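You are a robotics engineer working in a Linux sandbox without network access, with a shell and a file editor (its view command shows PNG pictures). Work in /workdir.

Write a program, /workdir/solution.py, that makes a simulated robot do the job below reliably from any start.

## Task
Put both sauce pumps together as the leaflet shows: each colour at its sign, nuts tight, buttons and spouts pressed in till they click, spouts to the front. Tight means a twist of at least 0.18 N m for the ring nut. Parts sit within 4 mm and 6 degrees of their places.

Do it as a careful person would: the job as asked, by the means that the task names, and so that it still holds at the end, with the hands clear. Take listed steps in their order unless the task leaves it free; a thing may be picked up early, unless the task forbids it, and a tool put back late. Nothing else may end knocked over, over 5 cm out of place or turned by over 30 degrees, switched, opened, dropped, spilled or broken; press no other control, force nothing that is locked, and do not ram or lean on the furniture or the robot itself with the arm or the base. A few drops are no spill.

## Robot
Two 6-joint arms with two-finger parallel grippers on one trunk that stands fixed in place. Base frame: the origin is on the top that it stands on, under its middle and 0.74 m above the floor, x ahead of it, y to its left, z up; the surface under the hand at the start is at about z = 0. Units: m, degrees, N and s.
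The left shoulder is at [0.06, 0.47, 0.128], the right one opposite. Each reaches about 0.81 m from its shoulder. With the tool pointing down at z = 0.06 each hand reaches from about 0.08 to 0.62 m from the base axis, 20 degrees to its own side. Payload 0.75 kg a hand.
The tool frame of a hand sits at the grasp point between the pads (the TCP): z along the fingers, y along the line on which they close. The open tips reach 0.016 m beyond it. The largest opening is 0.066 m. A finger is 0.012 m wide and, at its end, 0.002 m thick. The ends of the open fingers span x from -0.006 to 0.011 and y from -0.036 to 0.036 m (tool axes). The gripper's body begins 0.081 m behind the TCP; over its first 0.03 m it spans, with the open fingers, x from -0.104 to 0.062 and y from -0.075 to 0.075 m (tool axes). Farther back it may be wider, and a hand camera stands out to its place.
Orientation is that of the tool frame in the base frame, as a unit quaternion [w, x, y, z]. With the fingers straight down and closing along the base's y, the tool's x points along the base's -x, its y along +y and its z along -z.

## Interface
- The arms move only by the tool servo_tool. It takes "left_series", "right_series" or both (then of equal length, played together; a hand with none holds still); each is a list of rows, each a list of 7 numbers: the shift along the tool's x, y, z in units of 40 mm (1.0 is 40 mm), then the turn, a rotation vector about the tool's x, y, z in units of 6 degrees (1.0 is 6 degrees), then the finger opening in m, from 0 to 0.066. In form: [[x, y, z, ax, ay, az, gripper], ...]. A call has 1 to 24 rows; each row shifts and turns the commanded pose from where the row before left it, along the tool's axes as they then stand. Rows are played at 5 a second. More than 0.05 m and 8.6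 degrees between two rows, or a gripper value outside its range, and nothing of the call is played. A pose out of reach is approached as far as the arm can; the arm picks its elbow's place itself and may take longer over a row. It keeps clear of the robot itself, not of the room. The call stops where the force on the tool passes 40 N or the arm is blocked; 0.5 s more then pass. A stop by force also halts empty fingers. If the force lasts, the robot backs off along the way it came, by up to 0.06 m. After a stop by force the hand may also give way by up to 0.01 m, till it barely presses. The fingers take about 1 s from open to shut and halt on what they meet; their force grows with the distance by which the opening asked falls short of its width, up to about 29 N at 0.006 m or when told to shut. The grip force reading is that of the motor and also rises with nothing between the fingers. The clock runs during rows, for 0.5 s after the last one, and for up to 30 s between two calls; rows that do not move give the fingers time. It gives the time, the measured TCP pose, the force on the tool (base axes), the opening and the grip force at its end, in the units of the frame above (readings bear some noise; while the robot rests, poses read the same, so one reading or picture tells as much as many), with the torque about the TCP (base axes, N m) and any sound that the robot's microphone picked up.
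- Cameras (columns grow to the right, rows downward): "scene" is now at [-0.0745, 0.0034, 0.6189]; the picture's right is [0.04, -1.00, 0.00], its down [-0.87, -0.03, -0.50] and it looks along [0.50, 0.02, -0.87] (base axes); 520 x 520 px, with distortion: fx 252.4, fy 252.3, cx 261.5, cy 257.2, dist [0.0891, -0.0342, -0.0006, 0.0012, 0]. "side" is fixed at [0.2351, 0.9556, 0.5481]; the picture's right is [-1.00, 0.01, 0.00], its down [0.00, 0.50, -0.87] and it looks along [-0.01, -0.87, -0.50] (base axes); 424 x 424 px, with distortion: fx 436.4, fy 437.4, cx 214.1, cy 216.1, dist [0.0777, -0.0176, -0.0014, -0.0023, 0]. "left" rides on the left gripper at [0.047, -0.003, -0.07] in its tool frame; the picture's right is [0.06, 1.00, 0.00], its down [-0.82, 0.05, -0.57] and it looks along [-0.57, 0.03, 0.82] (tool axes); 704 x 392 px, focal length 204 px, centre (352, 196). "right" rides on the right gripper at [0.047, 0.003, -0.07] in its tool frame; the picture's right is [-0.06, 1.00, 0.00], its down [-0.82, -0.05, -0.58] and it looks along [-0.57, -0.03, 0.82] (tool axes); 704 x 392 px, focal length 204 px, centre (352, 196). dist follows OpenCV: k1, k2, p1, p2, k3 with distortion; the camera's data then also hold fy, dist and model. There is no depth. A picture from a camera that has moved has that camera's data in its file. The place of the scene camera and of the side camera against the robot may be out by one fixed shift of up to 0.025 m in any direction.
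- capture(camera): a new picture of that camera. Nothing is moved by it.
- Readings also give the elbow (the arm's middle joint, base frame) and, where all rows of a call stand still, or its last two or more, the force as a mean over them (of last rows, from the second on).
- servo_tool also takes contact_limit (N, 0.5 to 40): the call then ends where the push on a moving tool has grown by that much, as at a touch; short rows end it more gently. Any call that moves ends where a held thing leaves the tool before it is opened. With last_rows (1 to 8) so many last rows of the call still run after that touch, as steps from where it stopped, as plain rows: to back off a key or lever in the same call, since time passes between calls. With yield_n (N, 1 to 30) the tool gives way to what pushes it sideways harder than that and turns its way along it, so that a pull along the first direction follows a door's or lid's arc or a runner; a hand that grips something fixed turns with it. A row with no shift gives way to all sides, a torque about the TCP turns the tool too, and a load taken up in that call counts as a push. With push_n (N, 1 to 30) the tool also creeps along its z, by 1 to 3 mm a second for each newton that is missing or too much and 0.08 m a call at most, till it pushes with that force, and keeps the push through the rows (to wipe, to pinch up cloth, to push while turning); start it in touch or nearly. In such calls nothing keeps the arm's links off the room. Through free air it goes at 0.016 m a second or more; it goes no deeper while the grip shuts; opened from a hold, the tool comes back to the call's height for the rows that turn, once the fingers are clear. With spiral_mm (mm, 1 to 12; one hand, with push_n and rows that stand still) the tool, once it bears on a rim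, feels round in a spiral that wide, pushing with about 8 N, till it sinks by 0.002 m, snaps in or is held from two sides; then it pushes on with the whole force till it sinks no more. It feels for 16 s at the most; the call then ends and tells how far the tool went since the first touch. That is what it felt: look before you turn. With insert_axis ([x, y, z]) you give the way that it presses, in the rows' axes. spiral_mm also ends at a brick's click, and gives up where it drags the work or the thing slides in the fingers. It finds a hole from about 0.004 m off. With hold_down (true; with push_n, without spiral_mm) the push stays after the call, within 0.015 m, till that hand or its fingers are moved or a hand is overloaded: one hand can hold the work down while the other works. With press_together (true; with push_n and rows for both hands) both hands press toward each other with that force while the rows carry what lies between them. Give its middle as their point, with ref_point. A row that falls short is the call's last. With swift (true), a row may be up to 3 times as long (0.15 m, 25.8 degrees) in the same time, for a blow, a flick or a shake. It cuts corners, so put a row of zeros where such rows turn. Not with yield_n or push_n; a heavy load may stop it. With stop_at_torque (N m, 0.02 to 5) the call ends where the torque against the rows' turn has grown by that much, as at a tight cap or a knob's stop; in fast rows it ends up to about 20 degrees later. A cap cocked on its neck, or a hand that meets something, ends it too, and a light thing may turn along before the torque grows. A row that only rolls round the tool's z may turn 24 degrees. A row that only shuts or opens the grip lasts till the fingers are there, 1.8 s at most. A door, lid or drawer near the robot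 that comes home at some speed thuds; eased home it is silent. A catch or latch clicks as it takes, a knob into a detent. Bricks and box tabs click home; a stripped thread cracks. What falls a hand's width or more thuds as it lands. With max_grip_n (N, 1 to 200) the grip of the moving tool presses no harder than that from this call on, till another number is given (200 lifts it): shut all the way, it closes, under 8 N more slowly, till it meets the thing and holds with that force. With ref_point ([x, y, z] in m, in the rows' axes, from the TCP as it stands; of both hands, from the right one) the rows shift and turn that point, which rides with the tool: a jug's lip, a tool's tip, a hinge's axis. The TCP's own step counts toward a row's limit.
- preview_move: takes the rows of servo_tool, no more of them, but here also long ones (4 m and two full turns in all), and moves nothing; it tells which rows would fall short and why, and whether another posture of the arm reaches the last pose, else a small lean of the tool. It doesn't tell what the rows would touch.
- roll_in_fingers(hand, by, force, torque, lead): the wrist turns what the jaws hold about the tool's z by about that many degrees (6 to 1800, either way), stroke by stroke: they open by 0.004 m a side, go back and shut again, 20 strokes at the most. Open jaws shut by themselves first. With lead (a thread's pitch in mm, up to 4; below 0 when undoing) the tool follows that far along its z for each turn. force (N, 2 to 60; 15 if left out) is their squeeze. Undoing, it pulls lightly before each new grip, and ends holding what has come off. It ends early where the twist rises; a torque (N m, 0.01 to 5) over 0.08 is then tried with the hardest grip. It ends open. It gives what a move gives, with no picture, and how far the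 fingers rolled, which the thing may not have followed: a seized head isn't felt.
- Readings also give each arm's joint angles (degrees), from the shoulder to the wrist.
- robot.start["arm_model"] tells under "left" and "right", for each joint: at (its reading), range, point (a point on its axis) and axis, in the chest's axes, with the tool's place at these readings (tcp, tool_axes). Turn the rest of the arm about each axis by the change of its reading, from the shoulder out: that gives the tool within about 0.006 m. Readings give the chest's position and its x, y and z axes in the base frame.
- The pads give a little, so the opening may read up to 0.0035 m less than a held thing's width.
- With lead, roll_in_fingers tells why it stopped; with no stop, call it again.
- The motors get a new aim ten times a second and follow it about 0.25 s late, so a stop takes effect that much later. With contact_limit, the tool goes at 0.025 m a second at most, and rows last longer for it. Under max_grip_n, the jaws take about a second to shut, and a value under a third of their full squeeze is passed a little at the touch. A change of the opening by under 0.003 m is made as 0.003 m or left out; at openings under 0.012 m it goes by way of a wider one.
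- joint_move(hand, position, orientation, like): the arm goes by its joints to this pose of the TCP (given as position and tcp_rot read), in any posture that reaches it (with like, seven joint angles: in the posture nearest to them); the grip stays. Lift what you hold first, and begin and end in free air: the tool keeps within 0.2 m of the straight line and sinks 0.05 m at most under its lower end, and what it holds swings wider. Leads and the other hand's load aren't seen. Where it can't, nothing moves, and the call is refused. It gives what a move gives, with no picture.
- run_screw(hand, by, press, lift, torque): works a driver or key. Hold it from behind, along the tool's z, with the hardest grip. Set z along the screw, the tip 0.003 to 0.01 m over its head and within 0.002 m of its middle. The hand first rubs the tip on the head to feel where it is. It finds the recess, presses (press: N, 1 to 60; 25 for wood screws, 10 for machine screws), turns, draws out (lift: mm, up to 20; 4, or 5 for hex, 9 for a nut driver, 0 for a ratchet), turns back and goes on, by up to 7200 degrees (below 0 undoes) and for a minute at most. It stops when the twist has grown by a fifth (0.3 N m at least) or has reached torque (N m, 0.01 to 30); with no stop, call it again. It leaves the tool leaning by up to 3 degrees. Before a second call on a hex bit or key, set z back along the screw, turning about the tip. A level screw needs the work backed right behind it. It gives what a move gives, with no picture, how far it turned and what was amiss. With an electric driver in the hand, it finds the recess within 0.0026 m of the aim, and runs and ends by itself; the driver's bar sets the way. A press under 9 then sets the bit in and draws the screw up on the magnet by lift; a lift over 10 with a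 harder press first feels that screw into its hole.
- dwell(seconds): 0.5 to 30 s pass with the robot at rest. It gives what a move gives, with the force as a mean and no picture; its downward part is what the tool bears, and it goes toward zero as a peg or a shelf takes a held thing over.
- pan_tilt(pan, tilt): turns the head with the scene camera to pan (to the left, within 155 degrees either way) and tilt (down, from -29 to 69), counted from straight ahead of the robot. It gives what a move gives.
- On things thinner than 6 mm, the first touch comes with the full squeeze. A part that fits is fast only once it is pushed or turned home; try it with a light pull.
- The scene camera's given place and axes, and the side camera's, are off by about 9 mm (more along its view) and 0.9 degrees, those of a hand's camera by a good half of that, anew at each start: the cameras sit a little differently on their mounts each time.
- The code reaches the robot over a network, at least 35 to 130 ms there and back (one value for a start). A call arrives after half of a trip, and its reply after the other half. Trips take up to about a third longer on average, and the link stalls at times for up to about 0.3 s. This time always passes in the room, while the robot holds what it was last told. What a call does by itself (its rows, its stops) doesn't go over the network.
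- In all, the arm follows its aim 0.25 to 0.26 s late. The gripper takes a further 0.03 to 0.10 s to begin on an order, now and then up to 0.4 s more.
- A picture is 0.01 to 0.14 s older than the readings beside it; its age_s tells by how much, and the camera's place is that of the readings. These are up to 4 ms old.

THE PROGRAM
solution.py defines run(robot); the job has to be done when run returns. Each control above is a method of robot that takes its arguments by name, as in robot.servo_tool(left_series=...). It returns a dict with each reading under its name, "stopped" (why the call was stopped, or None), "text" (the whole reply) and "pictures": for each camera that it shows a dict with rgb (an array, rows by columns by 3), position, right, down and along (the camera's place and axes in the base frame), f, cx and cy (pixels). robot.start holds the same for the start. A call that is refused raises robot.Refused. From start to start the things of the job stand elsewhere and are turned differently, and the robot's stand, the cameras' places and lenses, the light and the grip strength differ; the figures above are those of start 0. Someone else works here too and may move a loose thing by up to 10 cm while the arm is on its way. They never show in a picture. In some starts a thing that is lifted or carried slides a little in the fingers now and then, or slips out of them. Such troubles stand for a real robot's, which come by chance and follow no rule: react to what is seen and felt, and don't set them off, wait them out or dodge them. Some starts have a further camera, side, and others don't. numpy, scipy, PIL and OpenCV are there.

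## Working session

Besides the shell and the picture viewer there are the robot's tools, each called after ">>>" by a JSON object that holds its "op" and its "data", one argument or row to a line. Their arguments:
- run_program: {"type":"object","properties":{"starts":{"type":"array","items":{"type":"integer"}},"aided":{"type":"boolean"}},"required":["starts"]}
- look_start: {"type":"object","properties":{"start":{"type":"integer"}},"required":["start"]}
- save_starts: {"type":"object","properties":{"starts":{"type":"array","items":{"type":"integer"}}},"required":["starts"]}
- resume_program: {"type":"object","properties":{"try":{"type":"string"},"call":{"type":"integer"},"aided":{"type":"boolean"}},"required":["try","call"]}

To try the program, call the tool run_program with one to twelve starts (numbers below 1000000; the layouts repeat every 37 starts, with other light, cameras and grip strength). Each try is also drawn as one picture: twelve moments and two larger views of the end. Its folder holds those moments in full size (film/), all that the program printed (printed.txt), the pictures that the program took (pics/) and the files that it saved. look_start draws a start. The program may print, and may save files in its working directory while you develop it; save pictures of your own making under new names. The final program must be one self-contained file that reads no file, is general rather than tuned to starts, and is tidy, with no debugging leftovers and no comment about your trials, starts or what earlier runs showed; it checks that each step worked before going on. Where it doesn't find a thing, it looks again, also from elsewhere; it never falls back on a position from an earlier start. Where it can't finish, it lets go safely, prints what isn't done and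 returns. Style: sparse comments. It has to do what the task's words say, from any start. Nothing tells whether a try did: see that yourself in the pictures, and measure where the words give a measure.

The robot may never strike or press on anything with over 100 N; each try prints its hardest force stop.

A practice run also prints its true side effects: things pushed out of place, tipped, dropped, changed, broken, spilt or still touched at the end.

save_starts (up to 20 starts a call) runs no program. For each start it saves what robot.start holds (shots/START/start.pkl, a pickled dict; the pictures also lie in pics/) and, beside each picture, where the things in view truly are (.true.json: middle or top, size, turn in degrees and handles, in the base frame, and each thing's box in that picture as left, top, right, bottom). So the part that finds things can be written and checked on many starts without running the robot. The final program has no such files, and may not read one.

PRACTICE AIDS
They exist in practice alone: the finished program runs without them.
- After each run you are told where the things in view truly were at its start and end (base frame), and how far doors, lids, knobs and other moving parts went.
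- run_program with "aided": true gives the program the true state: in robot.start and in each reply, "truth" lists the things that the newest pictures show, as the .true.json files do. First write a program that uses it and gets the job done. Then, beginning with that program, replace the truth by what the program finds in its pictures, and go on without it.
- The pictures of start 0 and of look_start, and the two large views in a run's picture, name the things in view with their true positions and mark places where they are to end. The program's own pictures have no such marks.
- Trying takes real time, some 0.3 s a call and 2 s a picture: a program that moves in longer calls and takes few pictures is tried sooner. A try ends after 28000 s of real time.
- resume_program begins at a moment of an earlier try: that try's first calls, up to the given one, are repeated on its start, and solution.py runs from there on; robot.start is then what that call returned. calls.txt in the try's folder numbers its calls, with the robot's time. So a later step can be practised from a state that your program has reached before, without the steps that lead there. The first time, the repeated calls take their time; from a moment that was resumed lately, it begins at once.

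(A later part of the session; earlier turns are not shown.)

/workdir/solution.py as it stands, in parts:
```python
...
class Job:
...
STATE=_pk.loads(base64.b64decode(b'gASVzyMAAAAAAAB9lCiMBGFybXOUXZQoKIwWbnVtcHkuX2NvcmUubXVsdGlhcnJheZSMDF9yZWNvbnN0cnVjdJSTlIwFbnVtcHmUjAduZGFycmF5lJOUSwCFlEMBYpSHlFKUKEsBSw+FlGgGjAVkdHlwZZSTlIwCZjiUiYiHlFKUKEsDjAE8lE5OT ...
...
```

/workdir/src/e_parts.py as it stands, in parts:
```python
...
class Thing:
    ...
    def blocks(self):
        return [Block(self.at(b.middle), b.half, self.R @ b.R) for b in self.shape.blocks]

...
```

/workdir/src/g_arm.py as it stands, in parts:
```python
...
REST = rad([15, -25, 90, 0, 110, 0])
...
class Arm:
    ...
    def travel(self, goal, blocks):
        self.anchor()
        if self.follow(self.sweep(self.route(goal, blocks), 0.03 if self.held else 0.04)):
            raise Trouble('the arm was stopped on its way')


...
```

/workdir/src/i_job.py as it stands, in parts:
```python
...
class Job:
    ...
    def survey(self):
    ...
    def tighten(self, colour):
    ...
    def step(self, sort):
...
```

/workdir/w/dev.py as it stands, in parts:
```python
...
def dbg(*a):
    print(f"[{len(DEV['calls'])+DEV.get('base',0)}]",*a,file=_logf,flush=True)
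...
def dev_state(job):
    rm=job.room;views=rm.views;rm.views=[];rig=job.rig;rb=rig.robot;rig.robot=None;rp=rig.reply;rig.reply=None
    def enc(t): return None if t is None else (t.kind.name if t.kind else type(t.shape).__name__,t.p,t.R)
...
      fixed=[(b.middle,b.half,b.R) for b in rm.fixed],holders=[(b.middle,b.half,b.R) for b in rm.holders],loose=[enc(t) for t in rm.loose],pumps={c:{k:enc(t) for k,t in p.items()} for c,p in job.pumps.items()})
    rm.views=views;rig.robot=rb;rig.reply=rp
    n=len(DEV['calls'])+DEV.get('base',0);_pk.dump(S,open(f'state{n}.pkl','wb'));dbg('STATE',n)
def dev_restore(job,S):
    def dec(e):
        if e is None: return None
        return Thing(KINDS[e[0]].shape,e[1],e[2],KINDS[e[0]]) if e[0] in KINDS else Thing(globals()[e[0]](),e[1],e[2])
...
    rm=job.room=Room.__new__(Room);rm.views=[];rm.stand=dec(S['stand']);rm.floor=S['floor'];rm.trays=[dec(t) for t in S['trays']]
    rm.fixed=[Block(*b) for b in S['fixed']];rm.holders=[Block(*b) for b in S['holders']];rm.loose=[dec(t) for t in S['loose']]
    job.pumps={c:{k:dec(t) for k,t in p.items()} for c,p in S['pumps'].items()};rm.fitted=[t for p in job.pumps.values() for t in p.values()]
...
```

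```bash
cd /workdir; cat w/build.sh w/dev.py w/off.py w/t_plan.py w/t_plan2.py w/e_1.py w/sh.sh; python3 w/tab.py | head -60
```

```text
#!/bin/bash
# build.sh exp.py [state.pkl] -> dev solution
cd /workdir; cat src/*.py w/dev.py $1 > solution.py
if [ -n "$2" ]; then python3 - "$2" >> solution.py <<'X'
import sys,base64
f=sys.argv[1];print("import base64\nSTATE=_pk.loads(base64.b64decode(%r))\nDEV['base']=%d"%(base64.b64encode(open(f,'rb').read()),int(f.split('state')[-1][:-4])))
X
else echo "STATE=None" >> solution.py; fi
cat >> solution.py <<'X'
def run(robot):
    try: main(robot)
    except Exception:
        dbg(_tb.format_exc());print('EXC',_tb.format_exc()[-150:])
    finally: dev_save()
X
python3 -m py_compile solution.py
# ---- development harness
import pickle as _pk, time as _tm, traceback as _tb
np.set_printoptions(precision=2,suppress=True,linewidth=200)
DEV={'calls':[],'views':[],'notes':[]}
_logf=open('dbg.txt','w')
def dbg(*a):
    print(f"[{len(DEV['calls'])+DEV.get('base',0)}]",*a,file=_logf,flush=True)
_call0=Rig.call
def _call(self,tool,**k):
    r=_call0(self,tool,**k)
    DEV['calls'].append((tool,k,{a:b for a,b in r.items() if a not in('pictures','text')}))
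    if r.get('stopped'): dbg('  STOP',tool,r['stopped'][:150])
    ex={a:b for a,b in r.items() if a not in self.robot.start and a not in('taken',) and 'joints allow' not in a}
    ex={a:b for a,b in ex.items() if 'mean' not in a and a!='truth'}
    if ex: dbg('  EXTRA',ex)
    return r
Rig.call=_call
_look0=Arm.look
def _look(self,*a,**k):
    v=_look0(self,*a,**k);v.n=len(DEV['views']);v.call=len(DEV['calls']);v.truth=DEV['calls'][-1][2].get('truth');DEV['views'].append(v)
    return v
Arm.look=_look
def dev_save():
    DEV['views']=[{a:b for a,b in v.__dict__.items() if a in('side','q','opening','f','centre','size','told','C','R','n','call','truth','tag','hand')} for v in DEV['views']]
    _pk.dump(DEV,open('log.pkl','wb'))
_shots=[]
def show(v,*things,label=''):
    t=things[0];c=t.at(t.kind.core) if t.kind else t.p;u=v.project(c);s=2 if t.kind else 1;w,h=(352,300)
    if not t.kind: u=np.array([352,120.])
    u=np.clip(u,[88,75],[616,317]) if t.kind else u
    M=np.array([[-s,0,w/2+s*u[0]],[0,-s,h/2+s*u[1]]]);im=cv2.warpAffine(np.ascontiguousarray(v.rgb[:,:,::-1]),M,(w,h),flags=cv2.INTER_CUBIC)
    for t in things:
        for q in v.project(t.edges(v,[])[0])@M[:,:2].T+M[:,2]: cv2.circle(im,(int(q[0]*8),int(q[1]*8)),7,(0,255,0),-1,cv2.LINE_AA,3)
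    cv2.putText(im,f"{len(_shots)} [{len(DEV['calls'])}] {label}",(3,14),0,.5,(255,255,0),2);cv2.imwrite(f'show{len(_shots):03d}.jpg',im);_shots.append(0)
def dev_state(job):
    rm=job.room;views=rm.views;rm.views=[];rig=job.rig;rb=rig.robot;rig.robot=None;rp=rig.reply;rig.reply=None
    def enc(t): return None if t is None else (t.kind.name if t.kind else type(t.shape).__name__,t.p,t.R)
    S=dict(adrift={a.name:a.adrift for a in job.arms},arms=[(a.errors,a.opening,a.aim,enc(a.held)) for a in job.arms],stand=enc(rm.stand),floor=rm.floor,trays=[enc(t) for t in rm.trays],
      fixed=[(b.middle,b.half,b.R) for b in rm.fixed],holders=[(b.middle,b.half,b.R) for b in rm.holders],loose=[enc(t) for t in rm.loose],pumps={c:{k:enc(t) for k,t in p.items()} for c,p in job.pumps.items()})
    rm.views=views;rig.robot=rb;rig.reply=rp
    n=len(DEV['calls'])+DEV.get('base',0);_pk.dump(S,open(f'state{n}.pkl','wb'));dbg('STATE',n)
def dev_restore(job,S):
    def dec(e):
        if e is None: return None
        return Thing(KINDS[e[0]].shape,e[1],e[2],KINDS[e[0]]) if e[0] in KINDS else Thing(globals()[e[0]](),e[1],e[2])
    for a,(e,o,aim,h) in zip(job.arms,S['arms']): a.errors,a.opening,a.aim,a.held=e,o,aim,dec(h);a.adrift=S.get('adrift',{}).get(a.name,False)
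    rm=job.room=Room.__new__(Room);rm.views=[];rm.stand=dec(S['stand']);rm.floor=S['floor'];rm.trays=[dec(t) for t in S['trays']]
    rm.fixed=[Block(*b) for b in S['fixed']];rm.holders=[Block(*b) for b in S['holders']];rm.loose=[dec(t) for t in S['loose']]
    job.pumps={c:{k:dec(t) for k,t in p.items()} for c,p in S['pumps'].items()};rm.fitted=[t for p in job.pumps.values() for t in p.values()]
def dev_truth(job,*names):
    T=[c[2]['truth'] for c in DEV['calls'] if c[2].get('truth')]
    if not T: return
    T=T[-1];T=T['things'] if isinstance(T,dict) else T
    for t in T:
        if t['centre'][2]>0.06 and any(n in t['name'] for n in names): dbg('   T',t['name'],np.array(t['centre'])*1000,'yaw',t.get('yaw'),'tilt',t.get('tilt'))
# offline helpers: exec(open('w/off.py').read())
import glob,os,pickle,time,json,sys
for _f in sorted(glob.glob('/workdir/src/*.py')): exec(compile(open(_f).read(),_f,'exec'))
np.set_printoptions(precision=2,suppress=True,linewidth=200)
sys.path.insert(0,'/workdir/w')
from mont import mont
def load(run,lazy=False):
    if not os.path.isdir(run): run=sorted(glob.glob('/workdir/runs/'+run))[-1]
    D=pickle.load(open(run+'/log.pkl','rb'))
    files=[f for f in glob.glob(run+'/pics/*.png') if not os.path.basename(f).startswith('000_') and ('left' in f[-10:] or 'right' in f[-10:])]
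    files.sort(key=lambda f:int(os.path.basename(f).split('_')[0]))
    files=files[len(files)-len(D['views']):]
    V=[]
    for f,d in zip(files,D['views']):
        v=View.__new__(View);v.__dict__.update(d);v.file=f
        if not lazy: v.rgb=cv2.imread(f)[:,:,::-1].copy()
        V.append(v)
        if not lazy and not hasattr(v,'free'):
            if not hasattr(v,'hand') or getattr(v,'tag','')=='grip': v.other=getattr(v,'hand',None);v.hand=forward(v.side,v.q)[:2];C,R=v.C,v.R;v.C,v.R=v.told;v.free=v.free_mask(8);v.C,v.R=C,R
            else: v.free=v.free_mask(2)
    D['run']=run
    return D,V
def draw(v,pts,s=1,im=None,col=(0,255,0),line=False):
    if im is None: im=cv2.resize(v.rgb[:,:,::-1],None,fx=s,fy=s,interpolation=cv2.INTER_CUBIC)
    uv=(v.project(np.asarray(pts).reshape(-1,3))+0.5)*s-0.5
    for u in uv:
        if abs(u).max()<1e4: cv2.circle(im,(int(u[0]*8),int(u[1]*8)),6,col,-1,cv2.LINE_AA,3)
    return im
def truth0(s): 
    T={}
    for c in('scene','left','right','side'):
        for t in json.load(open(f'/workdir/shots/{s%37}/pics/000_{c}.true.json'))['things']: T[(t['name'],tuple(t['centre']))]=t
    return list(T.values())
def samp(im,uv):
    uv=uv.astype(np.float32);return cv2.remap(im,uv[...,0].reshape(len(uv),-1),uv[...,1].reshape(len(uv),-1),cv2.INTER_CUBIC,borderMode=cv2.BORDER_REPLICATE)
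def fitcirc(VV,c,r,half=None,rng=(5,3,2,1.5,1.5),sign=0,fix=None,verbose=True):
    """half: 'near'/'far' to use only part; sign: +1 brighter outside"""
    x=np.r_[c,r].astype(float);a=np.linspace(0,2*np.pi,72,endpoint=False);e=np.c_[np.cos(a),np.sin(a),0*a]
    for k in rng:
        obs=[]
        for v in VV:
            if not hasattr(v,'fl'): v.fl=cv2.GaussianBlur(v.rgb.astype(np.float32),(0,0),0.6)
            P=x[:3]+x[3]*e;u=v.project(P);t=unit(v.project(P+1e-4*np.c_[-e[:,1],e[:,0],0*a])-u);n=np.c_[t[:,1],-t[:,0]]
            n*=np.sign(((v.project(P+1e-4*e)-u)*n).sum(1))[:,None]
            s=np.arange(-k-.5,k+.6,0.25);pr=samp(v.fl,u[:,None]+s[None,:,None]*n[:,None])
            g=pr[:,4:]-pr[:,:-4];s=s[2:-2]
            g=norm(g,axis=2) if sign==0 else sign*g.sum(2)
            j=g.argmax(1);ok=(j>0)&(j<len(s)-1)&(g.max(1)>4)&(u[:,1]>3)&(u[:,1]<170)&(u[:,0]>3)&(u[:,0]<700)
            d=(e*unit(v.C-P)).sum(1)
            if half=='near': ok&=d>0.1
            if half=='far': ok&=d<-0.1
            obs.append((v,e[ok],u[ok]+s[j[ok],None]*n[ok],n[ok]))
        def res(y):
            return np.r_[np.concatenate([((v.project(y[:3]+y[3]*ee)-u)*n).sum(1) for v,ee,u,n in obs]),[] if fix is None else [(y[i]-val)*1e5 for i,val in fix.items()]]
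        o=least_squares(res,x,loss='cauchy',f_scale=0.4,x_scale=1e-3);x=o.x
    if verbose: print('c',x[:3]*1000,'D %.2f'%(x[3]*2000),'n',len(o.fun),'mad %.2f'%np.median(abs(o.fun)))
    return x
def circ(c,r,n=48):
    a=np.linspace(0,2*np.pi,n,endpoint=False);return np.array(c)+r*np.c_[np.cos(a),np.sin(a),0*a]
def crop(v,p,pts=None,s=4,w=352,h=352,flip=True,cols=None):
    u=v.project(np.array(p,float));k=-s if flip else s
    M=np.array([[k,0,w/2-k*u[0]],[0,k,h/2-k*u[1]]]);im=cv2.warpAffine(np.ascontiguousarray(v.rgb[:,:,::-1]),M,(w,h),flags=cv2.INTER_CUBIC)
    if pts is not None:
        for q in v.project(np.asarray(pts).reshape(-1,3))@M[:,:2].T+M[:,2]:
            if abs(q).max()<1e4: cv2.circle(im,(int(q[0]*8),int(q[1]*8)),7,(0,255,0),-1,cv2.LINE_AA,3)
    return im
def ortho(v,z,x0,x1,y0,y1,res=0.001,A=np.eye(3),c=np.zeros(3)):
    X,Y=np.meshgrid(np.arange(x0,x1,res),np.arange(y1,y0,-res));P=np.dstack([X,Y,0*X])@A.T+np.r_[c[:2],z]
    u=v.project(P).astype(np.float32);return cv2.remap(np.ascontiguousarray(v.rgb[:,:,::-1]),u[...,0],u[...,1],cv2.INTER_LINEAR)
def loadba(run):
    D,V=load(run);E,CR=pickle.load(open(D['run']+'/ba.pkl','rb'));D['E2']=E
    for v,(C,R) in zip(V,CR): v.C,v.R=C,R
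    return D,V
def rzmap(VV,c,rmax,z0,z1,res=0.00025):
    rs=np.arange(0.001,rmax,res);zs=np.arange(z1,z0,-res);a=np.linspace(0,2*np.pi,48,endpoint=False);e=np.c_[np.cos(a),np.sin(a),0*a]
    S=np.zeros((len(zs),len(rs)));N=S*0+1e-9
    for v in VV:
        g=cv2.GaussianBlur(np.sqrt(v.rgb.astype(np.float32)),(0,0),0.6)
        gx,gy=cv2.Sobel(g,-1,1,0,ksize=1),cv2.Sobel(g,-1,0,1,ksize=1)
        for ee in e:
            P=np.r_[c[:2],0]+rs[None,:,None]*ee+zs[:,None,None]*UP
            u=v.project(P);t=unit(v.project(P+1e-4*np.cross(UP,ee))-u);u=u.astype(np.float32)
            X,Y=(cv2.remap(k,u[...,0],u[...,1],cv2.INTER_CUBIC) for k in (gx,gy))
            n=norm(X*t[...,1:]-Y*t[...,:1],axis=2);al=norm(X*t[...,:1]+Y*t[...,1:],axis=2)
            ok=(u[...,1]>2)&(u[...,1]<150)
            S+=ok*np.sqrt(np.maximum(n-2*al,0));N+=ok
    return S/N,rs,zs
def showrz(S,rs,zs,zref=0,k=3):
    pk=(S==ndimage.maximum_filter(S,7))&(S>0.45*S.max());o=sorted([(round(S[i,j],2),round(rs[j]*1000,1),round((zs[i]-zref)*1000,1)) for i,j in zip(*np.nonzero(pk))])[::-1][:12]
    print(' '.join(f'(r{r} z{z} {s})' for s,r,z in o))
    im=cv2.applyColorMap((S/S.max()*255).astype(np.uint8),cv2.COLORMAP_INFERNO);im=cv2.resize(im,None,fx=k,fy=k)
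    res=rs[1]-rs[0]
    for r in range(5,int(rs[-1]*1000),5): cv2.putText(im,str(r),(int((r/1000-rs[0])/res*k)-6,12),0,.4,(255,255,255));cv2.line(im,(int((r/1000-rs[0])/res*k),0),(int((r/1000-rs[0])/res*k),5000),(90,90,90))
    for z in range(-50,200,10):
        y=int((zs[0]-zref-z/1000)/res*k);cv2.line(im,(0,y),(5000,y),(90,90,90));cv2.putText(im,str(z),(0,y),0,.4,(255,255,255))
    return im
def vplane(v,c,d,s0,s1,z0,z1,k=5,grid=True):
    S,Z=np.meshgrid(np.arange(s0,s1,1/k),np.arange(z1,z0,-1/k));P=np.array(c)+S[...,None]*np.array(d)/1000+Z[...,None]*UP/1000
    u=v.project(P).astype(np.float32);im=cv2.remap(np.ascontiguousarray(v.rgb[:,:,::-1]),u[...,0],u[...,1],cv2.INTER_CUBIC)
    if grid:
      for s in range(-200,200,10):
        for z in range(-200,200,10): cv2.circle(im,(int((s-s0)*k),int((z1-z)*k)),2 if s==0 or z==0 else 1,(0,255,0),-1)
    return im

def loadcal(run):
    D,V=load(run);f=D['run']+'/cal.pkl'
    if not os.path.exists(f):
        S=[v for v in V if not hasattr(v,'tag')][:34]
        for v in S: v.place(np.zeros(15))
        pickle.dump(calibrate(S,match_features(S)),open(f,'wb'))
    D['E'],D['X']=pickle.load(open(f,'rb'))
    for v in V: v.place(D['E'][v.side])
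    D['start']=int(D['run'].split('start')[-1]);return D,V
def restore(run,n=None):
    d=sorted(glob.glob('/workdir/runs/*'+run))[-1];fs=sorted(glob.glob(d+'/state*.pkl'),key=lambda f:int(f.split('state')[-1][:-4]))
    f=fs[-1] if n is None else f'{d}/state{n}.pkl'
    src=open('/workdir/w/dev.py').read();exec(src[src.index('def dev_restore'):],globals())
    class RB: start=None
    D=pickle.load(open(d+'/log.pkl','rb'));n=int(f.split('state')[-1][:-4])-D.get('base',0);RB.start=[c[2] for c in D['calls'][:n] if 'clock' in c[2]][-1]
    job=Job(RB);dev_restore(job,pickle.load(open(f,'rb')));job.D=D;return job
def dbg(*a): print(*a)
def show(*a,**k): pass
def dev_truth(*a): pass
exec(open('/workdir/w/t_find.py').read().split("def test")[0])
def fake_room(s):
    T=truth0(s);rm=Room.__new__(Room);ts=[t for t in T if t['name']=='sauce stand'][0]
    rm.stand=Thing(Stand(),np.r_[ts['centre'][:2],.1257],rz(rad(ts['yaw'])));rm.floor=0;rm.trays=[];rm.fitted=[];rm.loose=[]
    rm.fixed=[Block([0,0,-1.002],[2,2,1]),Block([0,-2.6,0],[2,2,2]),post(0,0,.06,.04),post(-.02,0,.045,.7),*(post(*shoulder(side)[:2], *size) for side in (1, -1) for size in ((0.115, 0.04), (0.075, 0.16)))]
    for t in T:
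        for k,n in NM.items():
            if n==t['name']:
                K=KINDS[k];R=np.eye(3)
                if k=='spout': R=rz(rad(t['yaw']-90));p=np.array(t['centre'])-R@[.035,0,.0365]
                else:
                    if t['tilt']>45 and k!='ball': R=rz(rad(t['yaw']))@ry(rad(t['tilt']))
                    p=np.array(t['centre'])-R@[0,0,(K.shape.height+K.shape.bottom)/2]
                rm.loose.append(Thing(K.shape,p,R,K))
    rm.holders=[post(*t.p[:2], 0.012, 0.03) for t in rm.loose if t.kind.name == 'spout'];return rm
if __name__=='__main__':
  arms=[Arm(None,n) for n in SIDE]
  for s in map(int,sys.argv[1].split(',')):
    rm=fake_room(s)
    for t in rm.loose:
        t0=time.time();o=[]
        for a in arms:
            W=takes(a,t,rm.blocks(t));o.append(' '.join('%d:%.1f'%(w[1],w[0]) for w in sorted(W,key=lambda w:w[0])[:5]))
        print(s,t.kind.name,t.p,o,'%.1fs'%(time.time()-t0))
exec(open('/workdir/w/t_plan.py').read().split("if __name__")[0])
def dbg(*a): L.append(' '.join(map(str,a)))
class RB: start=None
Arm.q=property(lambda s:REST)
for s in (map(int,sys.argv[1].split(',')) if ',' in sys.argv[1] else range(*map(int,sys.argv[1].split(':')))):
    job=Job(RB);job.room=rm=fake_room(s);o=[];t0=time.time()
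    for sort in ORDER:
      for n in range(6):
        L=[]
        if all(sort in p for p in job.pumps.values()): break
        try: thing,p,R,arm,seat=job.plan(sort)
        except Exception as e: o.append(f'{sort} FAIL {e!r} {L}');[job.pumps[c].setdefault(sort,Thing(KINDS['red plunger'].shape,job.seat('plunger',c).home,np.eye(3),KINDS['red plunger'])) for c in job.pumps];break
        h=thing.seen_from(p,R);rm.loose.remove(thing);c,R2=puts(arm,h,seat,job.blocks(arm));t=Thing(thing.shape,seat.home,R2@h.R if sort!='ball' else np.eye(3),thing.kind)
        cost=float(L[-1].split()[3])
        o.append('%s%s%s%s(%d>%d)%.0f'%('' if seat.colour else '*',sort[:3],'' if upright(thing) or sort=='ball' else '_',arm.name[0].upper(),between(R[:,2],-UP)*np.sign(-R[2,0]),between(R2[:,2],-UP)*np.sign(-R2[2,0]),cost))
        if seat.colour: job.pumps[seat.colour][sort]=t;rm.fitted.append(t)
        else: rm.loose.append(t)
    print(s,' '.join(o),'%.0fs'%(time.time()-t0),flush=True)
def main(robot):
    job=Job(robot)
    if STATE: dev_restore(job,STATE)
    else: job.survey();dev_state(job)
    for s in ('barrel','ball','spring','plunger'):
        if s in job.pumps['red']: continue
        job.step(s);dev_truth(job);dev_state(job)
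#!/bin/bash
# sh.sh run first last [cols] -> w/a.png
cd /workdir; python3 - "$@" <<'X'
import sys,glob,cv2;sys.path.insert(0,'w');from mont import mont
a=sys.argv[1:];F=[]
for spec in a:
    r,rng=spec.split(':');d=sorted(glob.glob('runs/*'+r))[-1];fs=sorted(glob.glob(d+'/**/show*.jpg',recursive=True))
    for p in rng.split(','):
        i,j=(p.split('-')*2)[:2];F+=fs[int(i):int(j)+1]
mont([cv2.imread(f) for f in F],'w/a.png',min(4,len(F)),1)
X
== sauce stand 37
0:199,-1,71 y-10; 1:269,26,71 y174; 2:234,-54,71 y179; 3:268,34,71 y169; 4:291,29,71 y87; 5:277,-6,71 y-172; 6:239,-59,71 y22; 7:246,-86,71 y168; 8:348,-134,71 y-74; 9:298,-66,71 y92; 10:240,17,71 y34; 11:257,27,71 y81; 12:251,-70,71 y-8; 13:242,8,71 y-173; 14:296,-25,71 y47; 15:274,3,71 y178; 16:246,-34,71 y11; 17:238,28,71 y-10; 18:226,41,71 y-163; 19:228,105,71 y22; 20:252,27,71 y152; 21:341,-88,71 y-89; 22:211,31,71 y-164; 23:221,-20,71 y134; 24:297,-27,71 y92; 25:297,-107,71 y-88; 26:265,-36,71 y32; 27:228,117,71 y8; 28:243,-15,71 y146; 29:231,35,71 y8; 30:216,-36,71 y-169; 31:233,-140,71 y-165; 32:314,-29,71 y-99; 33:246,-31,71 y-15; 34:297,13,71 y-15; 35:230,1,71 y-27; 36:210,-20,71 y8
== pump barrelL 37
0:353,351,54; 1:307,275,54; 2:395,227,54; 3:369,314,54; 4:369,393,54; 5:359,232,54; 6:385,399,46; 7:360,169,54; 8:369,274,54; 9:410,298,54; 10:440,404,54; 11:372,387,54; 12:412,338,54; 13:365,424,54; 14:350,246,54; 15:418,343,54; 16:357,363,54; 17:432,310,54; 18:371,284,54; 19:358,498,46; 20:384,388,54; 21:352,204,54; 22:421,435,54; 23:370,347,54; 24:371,369,54; 25:293,163,54; 26:379,352,54; 27:402,457,54; 28:363,276,54; 29:387,379,54; 30:415,320,54; 31:385,300,46; 32:412,382,54; 33:302,267,54; 34:435,282,54; 35:364,341,54; 36:371,347,54
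== valve ballL 34
0:290,438,16; 1:325,179,8; 2:500,361,8 y80; 3:371,264,16; 4:246,201,16; 5:325,96,8 y-3; 6:472,301,8; 7:309,71,16; 9:346,247,16; 10:334,196,8; 11:216,356,8; 12:226,193,19; 13:199,362,16; 14:457,272,19; 15:244,221,16; 16:500,66,8 y-87; 17:210,363,8; 18:411,177,8; 19:233,321,16; 20:162,313,8; 22:233,330,19; 23:441,338,16; 24:363,285,16; 25:197,95,16; 26:208,333,8; 27:183,309,19; 28:205,217,8; 29:370,280,16; 30:462,55,8 y-25; 31:205,174,8; 33:414,234,8; 34:212,226,19; 35:490,301,8 y-92; 36:449,343,16
== pump springL 37
0:388,295,33; 1:157,197,25; 2:379,94,13 y-180 T90; 3:435,320,33; 4:350,294,33; 5:438,289,33; 6:367,332,33; 7:362,295,25; 8:349,128,33; 9:237,125,33; 10:243,332,33; 11:397,317,33; 12:322,231,33; 13:343,371,33; 14:179,374,13 y80 T90; 15:346,351,33; 16:360,290,33; 17:373,222,33; 18:302,395,33; 19:443,377,33; 20:281,444,25; 21:303,344,25; 22:357,342,33; 23:443,229,33; 24:207,387,25; 25:376,148,33; 26:372,242,33; 27:361,403,33; 28:205,333,25; 29:445,262,33; 30:305,209,33; 31:257,26,25; 32:364,274,33; 33:233,183,33; 34:352,326,33; 35:295,185,33; 36:387,205,33
== red plungerR 37
0:304,-298,40; 1:317,-254,40; 2:427,-324,40; 3:451,-256,40; 4:364,-440,10 y8 T99; 5:299,-390,40; 6:355,-279,40; 7:299,-544,32; 8:342,-544,32; 9:380,-322,40; 10:326,-316,40; 11:350,-291,40; 12:475,-337,32; 13:282,-289,40; 14:474,-408,32; 15:351,-167,40; 16:339,-339,40; 17:375,-312,40; 18:355,-246,40; 19:534,-343,10 y-109 T99; 20:425,-173,32; 21:426,-368,40; 22:282,-319,40; 23:353,-219,40; 24:375,-271,40; 25:323,-467,40; 26:207,-431,32; 27:304,-255,40; 28:405,-504,10 y3 T99; 29:206,-152,32; 30:519,-151,10 y-30 T99; 31:522,-524,10 y-106 T99; 32:384,-370,40; 33:351,-387,40; 34:430,-295,40; 35:342,-444,32; 36:342,-274,40
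== pump barrelR 37
0:429,-121,46; 1:347,-167,54; 2:361,-201,54; 3:361,-198,54; 4:426,-216,54; 5:389,-211,54; 6:470,-176,46; 7:447,-324,54; 8:349,-343,54; 9:413,-377,54; 10:351,-234,54; 11:406,-291,54; 12:430,-236,54; 13:353,-218,54; 14:401,-237,54; 15:411,-160,54; 16:361,-207,54; 17:503,-321,46; 18:326,-171,54; 19:352,-128,54; 20:324,-197,54; 21:418,-315,54; 22:425,-155,54; 23:421,-276,54; 24:363,-342,54; 25:381,-357,54; 26:426,-327,54; 27:399,-178,54; 28:408,-267,54; 29:369,-205,54; 30:359,-213,54; 31:354,-357,54; 32:454,-324,54; 33:290,-292,54; 34:280,-366,54; 35:372,-224,54; 36:472,-175,46
== valve ballR 37
0:423,-391,8; 1:226,-347,16 y-164; 2:369,-329,16; 3:356,-261,16; 4:253,-506,8 y-133; 5:246,-286,16; 6:367,-438,8; 7:207,-277,8; 8:249,-23,8 y171; 8:205,-280,8; 9:462,-589,8 y124; 10:407,-364,16 y-23; 11:351,-185,16; 12:473,-426,8; 13:413,-367,8; 14:381,-330,16; 15:118,-270,8 y54; 17:311,-444,8; 18:384,-378,19; 19:237,-345,8; 20:424,-339,8; 21:239,-8,8 y144; 21:327,-351,16; 22:343,-282,16; 23:347,-340,16; 25:336,-242,8 y164; 26:232,-368,19; 27:165,-263,16; 28:78,-270,8 y-82; 29:434,-390,8; 30:211,-191,8; 31:221,-441,16; 32:224,-396,8; 33:391,-244,19; 34:206,-226,8; 35:220,-402,19; 36:402,-561,8 y-49
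== pump springR 37
0:194,-383,33; 1:370,-231,33; 2:304,-387,33; 3:357,-304,33; 4:343,-200,33; 5:206,-338,25; 6:366,-214,33; 7:473,-541,25; 8:354,-424,33; 9:301,-456,33; 10:407,-268,33; 11:475,-254,25; 12:331,-326,33; 13:288,-239,33; 14:346,-225,33; 15:434,-226,33; 16:394,-302,33; 17:413,-177,33; 18:296,-240,33; 19:346,-216,33; 20:202,-378,33; 21:373,-368,33; 22:342,-155,33; 23:352,-281,33; 24:298,-369,33; 25:351,-412,33; 26:207,-386,25; 27:326,-189,33; 28:349,-230,33; 29:444,-215,33; 30:385,-444,25; 31:347,-453,33; 32:301,-426,33; 33:278,-376,33; 34:348,-190,33; 35:352,-319,33; 36:406,-242,33
== yellow plungerL 37
0:289,318,40; 1:354,335,40; 2:347,332,40; 3:358,409,40; 4:426,308,40; 5:214,147,32; 6:382,234,40; 7:421,130,40; 8:345,218,40; 9:337,298,40; 10:347,346,40; 11:365,268,40; 12:384,262,40; 13:302,440,40; 14:355,324,40; 15:151,288,10 y58 T99; 16:410,232,40; 17:353,327,40; 18:293,173,32; 19:297,270,40; 20:309,294,40; 21:368,344,32; 22:451,363,40; 23:362,276,40; 24:445,302,40; 25:338,259,40; 26:156,243,10 y111 T99; 27:312,365,40; 28:252,168,40; 29:243,382,41 y84 T9; 30:359,294,40; 31:353,143,40; 32:206,273,32; 33:374,293,40; 34:327,264,40; 35:436,237,40; 36:412,266,40
== ring nutL 37
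0:237,408,22; 1:235,385,22; 2:273,347,22; 3:289,386,22; 4:285,385,22; 5:270,322,22; 6:299,348,22; 7:292,233,22; 8:290,256,22; 9:268,285,22; 10:296,405,22; 11:299,403,22; 12:287,354,22; 13:240,414,22; 14:295,354,22; 15:282,389,22; 16:291,346,22; 17:286,337,22; 18:235,385,22; 19:285,435,22; 20:239,369,22; 21:292,276,22; 22:296,424,22; 23:271,326,22; 24:271,388,22; 25:211,255,22; 26:291,345,22; 27:249,438,22; 28:285,335,22; 29:299,342,22; 30:283,357,22; 31:285,235,22; 32:289,359,22; 33:238,330,22; 34:294,373,22; 35:292,350,22; 36:282,340,22
== red pump buttonL 37
0:232,331,22; 1:235,308,22; 2:291,189,22; 3:311,308,22; 4:285,308,22; 5:305,196,22; 6:297,223,22; 7:295,167,22; 8:286,179,22; 9:285,208,22; 10:294,265,22; 11:289,327,22; 12:289,277,22; 13:238,337,22; 14:282,278,22; 15:263,287,22; 16:287,246,22; 17:289,260,22; 18:244,310,22; 19:285,358,22; 20:224,297,22; 21:272,186,22; 22:298,316,22; 23:285,258,22; 24:287,302,22; 25:237,165,22; 26:289,268,22; 27:230,357,22; 28:270,253,22; 29:292,282,22; 30:287,280,22; 31:285,158,22; 32:295,283,22; 33:232,253,22; 34:284,297,22; 35:290,273,22; 36:295,265,22
== spoutL 37
0:322,240,44 y-93 T2; 1:329,222,44 y-90 T1; 2:379,172,44 y-90 T1; 3:390,227,44 y-88 T1; 4:379,222,44 y-90 T1; 5:396,182,44 y-78 T1; 6:379,172,44 y-90 T2; 7:392,73,44 y-88 T1; 8:375,88,44 y-93 T1; 9:379,122,44 y-90 T1; 10:377,236,44 y-94 T2; 11:373,230,44 y-97 T1; 12:385,193,44 y-89 T1; 13:330,249,44 y-91 T2; 14:361,178,44 y-99 T1; 15:379,228,43 y-89 T2; 16:376,178,44 y-93 T1; 17:386,178,44 y-88 T1; 18:329,222,44 y-90 T2; 19:379,272,44 y-90 T2; 20:334,207,44 y-90 T1; 21:393,117,44 y-88 T1; 22:387,260,44 y-91 T1; 23:379,172,44 y-90 T1; 24:381,216,44 y-90 T1; 25:337,86,44 y-86 T1; 26:381,180,44 y-92 T2; 27:343,275,44 y-90 T1; 28:379,172,44 y-90 T1; 29:387,197,44 y-90 T2;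 30:386,199,44 y-87 T1; 31:379,72,44 y-90 T2; 32:395,204,44 y-86 T1; 33:320,160,44 y-94 T2; 34:367,199,44 y-97 T1; 35:383,186,44 y-91 T1; 36:397,167,44 y-90 T1
== ring nutR 37
0:225,-205,22; 1:204,-178,22; 2:284,-227,22; 3:286,-242,22; 4:269,-176,22; 5:311,-229,22; 6:285,-235,22; 7:311,-327,22; 8:285,-335,22; 9:290,-294,22; 10:294,-196,22; 11:285,-185,22; 12:282,-245,22; 13:228,-230,22; 14:275,-247,22; 15:290,-194,22; 16:287,-222,22; 17:294,-242,22; 18:245,-172,22; 19:283,-125,22; 20:230,-200,22; 21:280,-295,22; 22:284,-129,22; 23:294,-235,22; 24:286,-242,22; 25:255,-351,22; 26:293,-256,22; 27:254,-123,22; 28:285,-235,22; 29:298,-191,22; 30:274,-224,22; 31:268,-375,22; 32:308,-249,22; 33:219,-289,22; 34:283,-207,22; 35:266,-228,22; 36:285,-235,22
== yellow pump buttonR 37
0:242,-267,22; 1:225,-261,22; 2:276,-309,22; 3:303,-317,22; 4:273,-252,22; 5:301,-305,22; 6:285,-312,22; 7:310,-404,22; 8:282,-400,22; 9:298,-370,22; 10:279,-272,22; 11:267,-267,22; 12:280,-322,22; 13:227,-307,22; 14:262,-342,22; 15:286,-282,22; 16:282,-298,22; 17:299,-312,22; 18:231,-248,22; 19:281,-202,22; 20:230,-277,22; 21:262,-389,22; 22:287,-223,22; 23:295,-312,22; 24:293,-314,22; 25:243,-427,22; 26:293,-333,22; 27:236,-215,22; 28:285,-327,22; 29:304,-268,22; 30:285,-312,22; 31:270,-452,22; 32:306,-326,22; 33:207,-383,22; 34:277,-284,22; 35:273,-304,22; 36:285,-312,22
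== spoutR 37
0:328,-362,44 y-87 T1; 1:322,-344,44 y-88 T2; 2:379,-385,44 y-84 T1; 3:415,-379,44 y-77 T1; 4:373,-333,44 y-87 T1; 5:404,-381,44 y-84 T1; 6:380,-398,44 y-90 T1; 7:404,-491,44 y-90 T1; 8:379,-498,44 y-90 T1; 9:400,-446,44 y-84 T1; 10:355,-374,44 y-101 T2; 11:380,-348,44 y-90 T1; 12:371,-410,44 y-92 T1; 13:321,-394,44 y-90 T1; 14:365,-412,44 y-92 T1; 15:410,-339,44 y-80 T1; 16:370,-391,44 y-94 T1; 17:414,-368,44 y-74 T2; 18:308,-350,44 y-101 T1; 19:374,-289,44 y-91 T2; 20:325,-363,44 y-90 T1; 21:362,-484,44 y-98 T1; 22:365,-324,44 y-99 T2; 23:391,-397,44 y-89 T1; 24:375,-411,44 y-97 T1; 25:323,-526,44 y-99 T1; 26:387,-419,44 y-90 T1; 27:308,-303,44 y-104 T1; 28:380,-398,44 y-90 T1; 29:405,-347,44 y-86 T1; 30:379,-398,43 y-90 T2; 31:366,-535,44 y-88 T2; 32:397,-415,43 y-92 T2; 33:325,-445,44 y-86 T1; 34:366,-376,44 y-94 T1; 35:374,-381,44 y-85 T1; 36:379,-398,44 y-90 T1
== grey parts trayL 29
0:287,330,15 y-93; 1:290,310,15 y-90; 3:347,313,15 y-88; 5:340,260,15 y-78; 6:340,260,15 y-90; 7:350,160,15 y-88; 8:341,178,15 y-93; 9:340,210,15 y-90; 10:345,327,15 y-94; 11:344,322,15 y-97; 13:293,338,15 y-91; 14:337,271,15 y-99; 15:339,315,15 y-89; 16:342,268,15 y-93; 17:343,264,15 y-88; 18:290,310,15 y-90; 19:340,360,15 y-90; 20:294,295,15 y-90; 21:350,204,15 y-88; 22:349,348,15 y-91; 23:340,260,15 y-90; 24:342,304,15 y-90; 26:344,269,15 y-92; 28:340,260,15 y-90; 29:347,285,15 y-90; 30:342,285,15 y-87; 32:349,289,15 y-86; 33:287,251,15 y-94; 36:357,255,15 y-90
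== purple parts trayR 10
2:331,-301,15 y-84; 4:328,-247,15 y-87; 12:335,-321,15 y-92; 16:337,-300,15 y-94; 24:347,-319,15 y-97; 25:298,-433,15 y-99; 31:325,-448,15 y-89; 32:361,-326,15 y-92; 34:332,-286,15 y-94; 35:327,-297,15 y-85
== sauce pump leafletL 1
27:547,434,133
```

```bash
cd /workdir; cat > w/e_1.py <<'X'
def main(robot):
    job=Job(robot)
    if STATE: dev_restore(job,STATE)
    else: job.survey();dev_state(job)
    for s in ORDER:
        if all(s in p for p in job.pumps.values()): continue
        job.step(s);dev_state(job)
        if s=='nut':
            for c in job.pumps: job.tighten(c)
            dev_state(job)
    for a in job.arms: a.travel(REST,job.blocks(a))
    dbg('DONE',job.rig.reply['clock'],job.rig.sounds)
X
w/build.sh w/e_1.py; echo ok
```

```text
ok
```

>>> {"op": "run_program", "data": {
  "starts": [5,0,1],
  "aided": true
}}

```text
start 5: the program ran to its end; ended at 373 s after 196 calls; force stops 0; side effects: sp spring1 is still touched; picture: runs/021_start5/film.png
truly, at the start (base frame, m): sauce stand middle [0.277, -0.006, 0.071], turned -172.0 degrees; pump barrel middle [0.359, 0.232, 0.054], turned -80.0 degrees; valve ball middle [0.325, 0.096, 0.008], turned -3.0 degrees; pump spring middle [0.438, 0.289, 0.033], turned -75.0 degrees; red plunger middle [0.299, -0.39, 0.04], turned 101.0 degrees; pump barrel middle [0.389, -0.211, 0.054], turned 166.0 degrees; valve ball middle [0.246, -0.286, 0.016], turned 137.0 degrees; pump spring middle [0.206, -0.338, 0.025], turned -30.0 degrees; yellow plunger middle [0.214, 0.147, 0.032], turned -6.0 degrees; ring nut middle [0.27, 0.322, 0.022], turned -78.0 degrees; red pump button middle [0.305, 0.196, 0.022], turned 4.0 degrees; spout middle [0.396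, 0.182, 0.044], turned -78.0 degrees; ring nut middle [0.311, -0.229, 0.022], turned 9.0 degrees; yellow pump button middle [0.301, -0.305, 0.022], turned -84.0 degrees; spout middle [0.404, -0.381, 0.044], turned -84.0 degrees; grey parts tray middle [0.34, 0.26, 0.015], turned -78.0 degrees
truly, at the end (base frame, m): sauce stand middle [0.277, -0.006, 0.071], turned -172.0 degrees; pump barrel middle [0.338, -0.012, 0.107], turned -103.0 degrees; valve ball middle [0.338, -0.012, 0.073], turned -21.0 degrees; pump spring middle [0.438, 0.289, 0.033], turned -75.0 degrees; red plunger middle [0.299, -0.39, 0.04], turned 101.0 degrees; pump barrel middle [0.22, -0.029, 0.107], turned -163.0 degrees; valve ball middle [0.22, -0.029, 0.073], turned -18.0 degrees; pump spring middle [0.346, -0.045, 0.21], turned -145.0 degrees; yellow plunger middle [0.214, 0.147, 0.032], turned -6.0 degrees; ring nut middle [0.27, 0.322, 0.022], turned -78.0 degrees; red pump button middle [0.305, 0.196, 0.022], turned 4.0 degrees; spout middle [0.396, 0.182, 0.044], turned -78.0 degrees; ring nut middle [0.311, -0.229, 0.022], turned 9.0 degrees; yellow pump button middle [0.301, -0.305, 0.022], turned -84.0 degrees; spout middle [0.404, -0.381, 0.044], turned -84.0 degrees; yellow t-shirt middle [0.568, -0.033, 0.038], its own corners (two of the hem, then the upper outer ends) [[0.653, -0.044, 0.002], [0.563, -0.06, 0.002], [0.55, 0.067, 0.001], [0.625, -0.108, 0.002]], the middle of its top edge [0.479, 0.028, 0.001], 17% lying open
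EXC ", line 1358, in line_up
    raise Trouble('the part does not stay put in the fingers')
<run_path>.Trouble: the part does not stay put in the fingers

start 0: the program ran to its end; ended at 313 s after 154 calls; force stops 0; side effects: none; picture: runs/021_start0/film.png
truly, at the start (base frame, m): sauce stand middle [0.199, -0.001, 0.071], turned -10.0 degrees; pump barrel middle [0.353, 0.351, 0.054], turned -167.0 degrees; valve ball middle [0.29, 0.438, 0.016], turned 134.0 degrees; pump spring middle [0.388, 0.295, 0.033], turned -150.0 degrees; red plunger middle [0.304, -0.298, 0.04], turned 33.0 degrees; pump barrel middle [0.429, -0.121, 0.046], turned 80.0 degrees; valve ball middle [0.423, -0.391, 0.008], turned -89.0 degrees; pump spring middle [0.194, -0.383, 0.033], turned 155.0 degrees; yellow plunger middle [0.289, 0.318, 0.04], turned 16.0 degrees; ring nut middle [0.237, 0.408, 0.022], turned -93.0 degrees; red pump button middle [0.232, 0.331, 0.022], turned -93.0 degrees; spout middle [0.322, 0.24, 0.044], turned -93.0 degrees; ring nut middle [0.225, -0.205, 0.022], turned -87.0 degrees; yellow pump button middle [0.242, -0.267, 0.022], turned 76.0 degrees; spout middle [0.328, -0.362, 0.044], turned -87.0 degrees; grey parts tray middle [0.287, 0.33, 0.015], turned -93.0 degrees
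truly, at the end (base frame, m): sauce stand middle [0.199, -0.001, 0.071], turned -10.0 degrees; pump barrel middle [0.142, 0.024, 0.107], turned 134.0 degrees; valve ball middle [0.261, 0.003, 0.073], turned -43.0 degrees; pump spring middle [0.388, 0.295, 0.033], turned -150.0 degrees; red plunger middle [0.304, -0.298, 0.04], turned 33.0 degrees; pump barrel middle [0.261, 0.003, 0.107], turned 103.0 degrees; valve ball middle [0.142, 0.024, 0.073], turned -4.0 degrees; pump spring middle [0.194, -0.383, 0.033], turned 155.0 degrees; yellow plunger middle [0.289, 0.318, 0.04], turned 16.0 degrees; ring nut middle [0.237, 0.408, 0.022], turned -93.0 degrees; red pump button middle [0.232, 0.331, 0.022], turned -93.0 degrees; spout middle [0.322, 0.24, 0.044], turned -93.0 degrees; ring nut middle [0.225, -0.205, 0.022], turned -87.0 degrees; yellow pump button middle [0.242, -0.267, 0.022], turned 76.0 degrees; spout middle [0.328, -0.362, 0.044], turned -87.0 degrees; purple parts tray middle [0.284, -0.277, 0.015], turned -87.0 degrees
EXC m, thing, p, R)
    ~~~~~~~~~^^^^^^^^^^^^^^^^^^
  File "solution.py", line 1289, in take
    raise Trouble('not there')
<run_path>.Trouble: not there

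start 1: the program ran to its end; ended at 424 s after 221 calls; force stops 0; side effects: sp spring0 is still touched; picture: runs/021_start1/film.png
truly, at the start (base frame, m): sauce stand middle [0.269, 0.026, 0.071], turned 174.0 degrees; pump barrel middle [0.307, 0.275, 0.054], turned 110.0 degrees; valve ball middle [0.325, 0.179, 0.008], turned 96.0 degrees; pump spring middle [0.157, 0.197, 0.025], turned 106.0 degrees; red plunger middle [0.317, -0.254, 0.04], turned -88.0 degrees; pump barrel middle [0.347, -0.167, 0.054], turned -88.0 degrees; valve ball middle [0.226, -0.347, 0.016], turned -164.0 degrees; pump spring middle [0.37, -0.231, 0.033], turned -88.0 degrees; yellow plunger middle [0.354, 0.335, 0.04], turned -35.0 degrees; ring nut middle [0.235, 0.385, 0.022], turned -90.0 degrees; red pump button middle [0.235, 0.308, 0.022], turned -90.0 degrees; spout middle [0.329, 0.222, 0.044], turned -90.0 degrees; ring nut middle [0.204, -0.178, 0.022], turned -142.0 degrees; yellow pump button middle [0.225, -0.261, 0.022], turned -88.0 degrees; spout middle [0.322, -0.344, 0.044], turned -88.0 degrees; grey parts tray middle [0.29, 0.31, 0.015], turned -90.0 degrees
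truly, at the end (base frame, m): sauce stand middle [0.269, 0.026, 0.071], turned 174.0 degrees; pump barrel middle [0.207, 0.017, 0.107], turned 75.0 degrees; pump spring middle [0.205, 0.015, 0.186], turned 75.0 degrees; red plunger middle [0.317, -0.254, 0.04], turned -88.0 degrees; pump barrel middle [0.326, 0.005, 0.107], turned -79.0 degrees; valve ball middle [0.207, 0.017, 0.073], turned 164.0 degrees; pump spring middle [0.364, -0.004, 0.151], turned 56.0 degrees; yellow plunger middle [0.354, 0.335, 0.04], turned -35.0 degrees; ring nut middle [0.235, 0.385, 0.022], turned -90.0 degrees; red pump button middle [0.235, 0.308, 0.022], turned -90.0 degrees; spout middle [0.329, 0.222, 0.044], turned -90.0 degrees; ring nut middle [0.204, -0.178, 0.022], turned -142.0 degrees; yellow pump button middle [0.225, -0.261, 0.022], turned -88.0 degrees; spout middle [0.322, -0.344, 0.044], turned -88.0 degrees; purple parts tray middle [0.28, -0.257, 0.015], turned -88.0 degrees; yellow t-shirt middle [0.518, 0.017, 0.038], its own corners (two of the hem, then the upper outer ends) [[0.603, 0.006, 0.002], [0.513, -0.01, 0.002], [0.5, 0.117, 0.001], [0.575, -0.058, 0.002]], the middle of its top edge [0.429, 0.078, 0.001], 17% lying open
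EXC eat, R, nudge)
  File "solution.py", line 1351, in line_up
    raise Trouble('the seat is out of reach')
<run_path>.Trouble: the seat is out of reach
```

```bash
cd /workdir; for s in 5 0 1; do echo == $s; tail -n 32 runs/021_start$s/dbg.txt | cut -c1-190 | grep -v '^ \|Traceback\|^$'; done; ls runs/021_start5/*.jpg | wc -l; ls runs/021_start0/*.jpg | wc -l;ls runs/021_start1/*.jpg | wc -l
```

```text
== 5
[165]   relocate [ 1.52 -0.08 -0.02] score 0.33
[170]   miss [-0.37  0.2   1.  ] width 24.3
[172]   in hand [-1.62 -0.86  2.56] [-0.1  -0.8  -0.04] score [0.28 0.23 0.35 0.27 0.32] width 24.3
[175]   in hand SLID [10.92  0.23 -2.93] [0.17 4.78 0.06] score [0.3  0.37 0.24 0.37 0.39] width 24.3
[177]   in hand SLID [ 6.7  -0.03 16.09] [ 0.48 -1.31  0.15] score [0.22 0.26 0.26 0.24 0.39] width 24.3
[181]   in hand SLID [ 5.48 -0.18 21.67] [-0.37  0.61 -0.19] score [0.07 0.32 0.51 0.38 0.36] width 24.3
[181]   stand moved [ 0.13 -0.83 -0.07] score 0.64
[185]   hone [ 0.04  0.54 -2.7 ] lean 0.6
[186]   in hand SLID [ 8.15  0.32 -3.03] [-0.01  3.12  0.06] score [0.33 0.55 0.47 0.46 0.46] width 24.3
[190]   hone [-0.52 -0.27 -2.65] lean 0.3
[191]   in hand SLID [ 7.38 -0.27 -5.75] [ 0.17  2.74 -0.01] score [0.34 0.53 0.31 0.44 0.46] width 24.3
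[195]   hone [ 0.61 -0.43  2.15] lean 0.5
[196]   in hand SLID [ 6.73  0.48 -6.06] [0.19 2.84 0.14] score [0.37 0.52 0.46 0.52 0.4 ] width 24.3
<run_path>.Trouble: the part does not stay put in the fingers
== 0
[132]    T valve ball [261.   3.  73.] yaw -43.0 tilt 143
[132] STEP ball red 1.5 [1.5]
[132] take right ball tilt 0 [ 0.42 -0.39  0.01] 
[135]   relocate [-1.02 -1.32  0.02] score 0.48
[140]   miss [-0.27  0.01 -0.75] width 14.1
[142]   ball in hand 0.39 width 14.1
[145]   ball in hand 0.01 width 14.1
[145]   stand moved [ 0.59 -1.29 -0.95] score 0.62
[147]   hone [-0.25  0.53 -1.24] lean 0.4
[148]   ball in hand 0.10 width 14.1
[152]   stand moved [ 0.21 -0.77 -1.08] score 0.65
[152]   seated ball [0.03]
[152]    T valve ball [261.   3.  73.] yaw -43.0 tilt 143
[152]    T valve ball [142.  24.  73.] yaw -4.0 tilt 15
[152] STATE 152
[152] STEP spring yellow 1.7 [1.7, 1.7, 0.5, 0.5]
[152] take right spring tilt 16 [ 0.19 -0.38  0.01] 
[154]   relocate [ 0.64  0.   -0.06] score 0.20
<run_path>.Trouble: not there
== 1
[199] take left spring tilt 0 [ 0.16  0.2  -0.  ] 
[203]   relocate [ 0.05 -0.44 -0.07] score 0.32
[207]   miss [-0.72 -0.06 -0.26] width 24.8
[209]   in hand [-0.99  0.18 -0.9 ] [-0.01 -1.76  0.  ] score [0.31 0.34 0.37 0.37 0.34] width 24.8
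[211]   in hand [0.12 0.49 1.85] [-0.19  0.84 -0.  ] score [0.31 0.35 0.35 0.37 0.35] width 24.8
[211]   stand moved [ 1.69  0.07 -0.12] score 0.42
[214]   hone [-0.29 -0.44 -0.58] lean 0.2
[215]   in hand SLID [ 1.12 -0.11  7.9 ] [ 0.01 -0.31 -0.  ] score [0.26 0.36 0.37 0.35 0.34] width 24.8
[217]   hone [ 0.02  0.12 -0.24] lean 1.8
[218]   in hand [-1.65  0.02  0.44] [ 0.03 -1.61  0.  ] score [0.33 0.37 0.36 0.34 0.35] width 24.8
[220]   in hand SLID [-14.37  -0.16  -5.26] [  0.28 -16.88   0.15] score [0.33 0.43 0.36 0.36 0.32] width 24.8
[220]   sunk [  4.03 -16.73  -2.56] [  4.7 -11.5   4.7]
[220]   BLOCKED
<run_path>.Trouble: the seat is out of reach
39
32
48
```

```bash
cd /workdir; w/sh.sh 021_start5:30-38 021_start1:41-47
```

```text
(no output)
```

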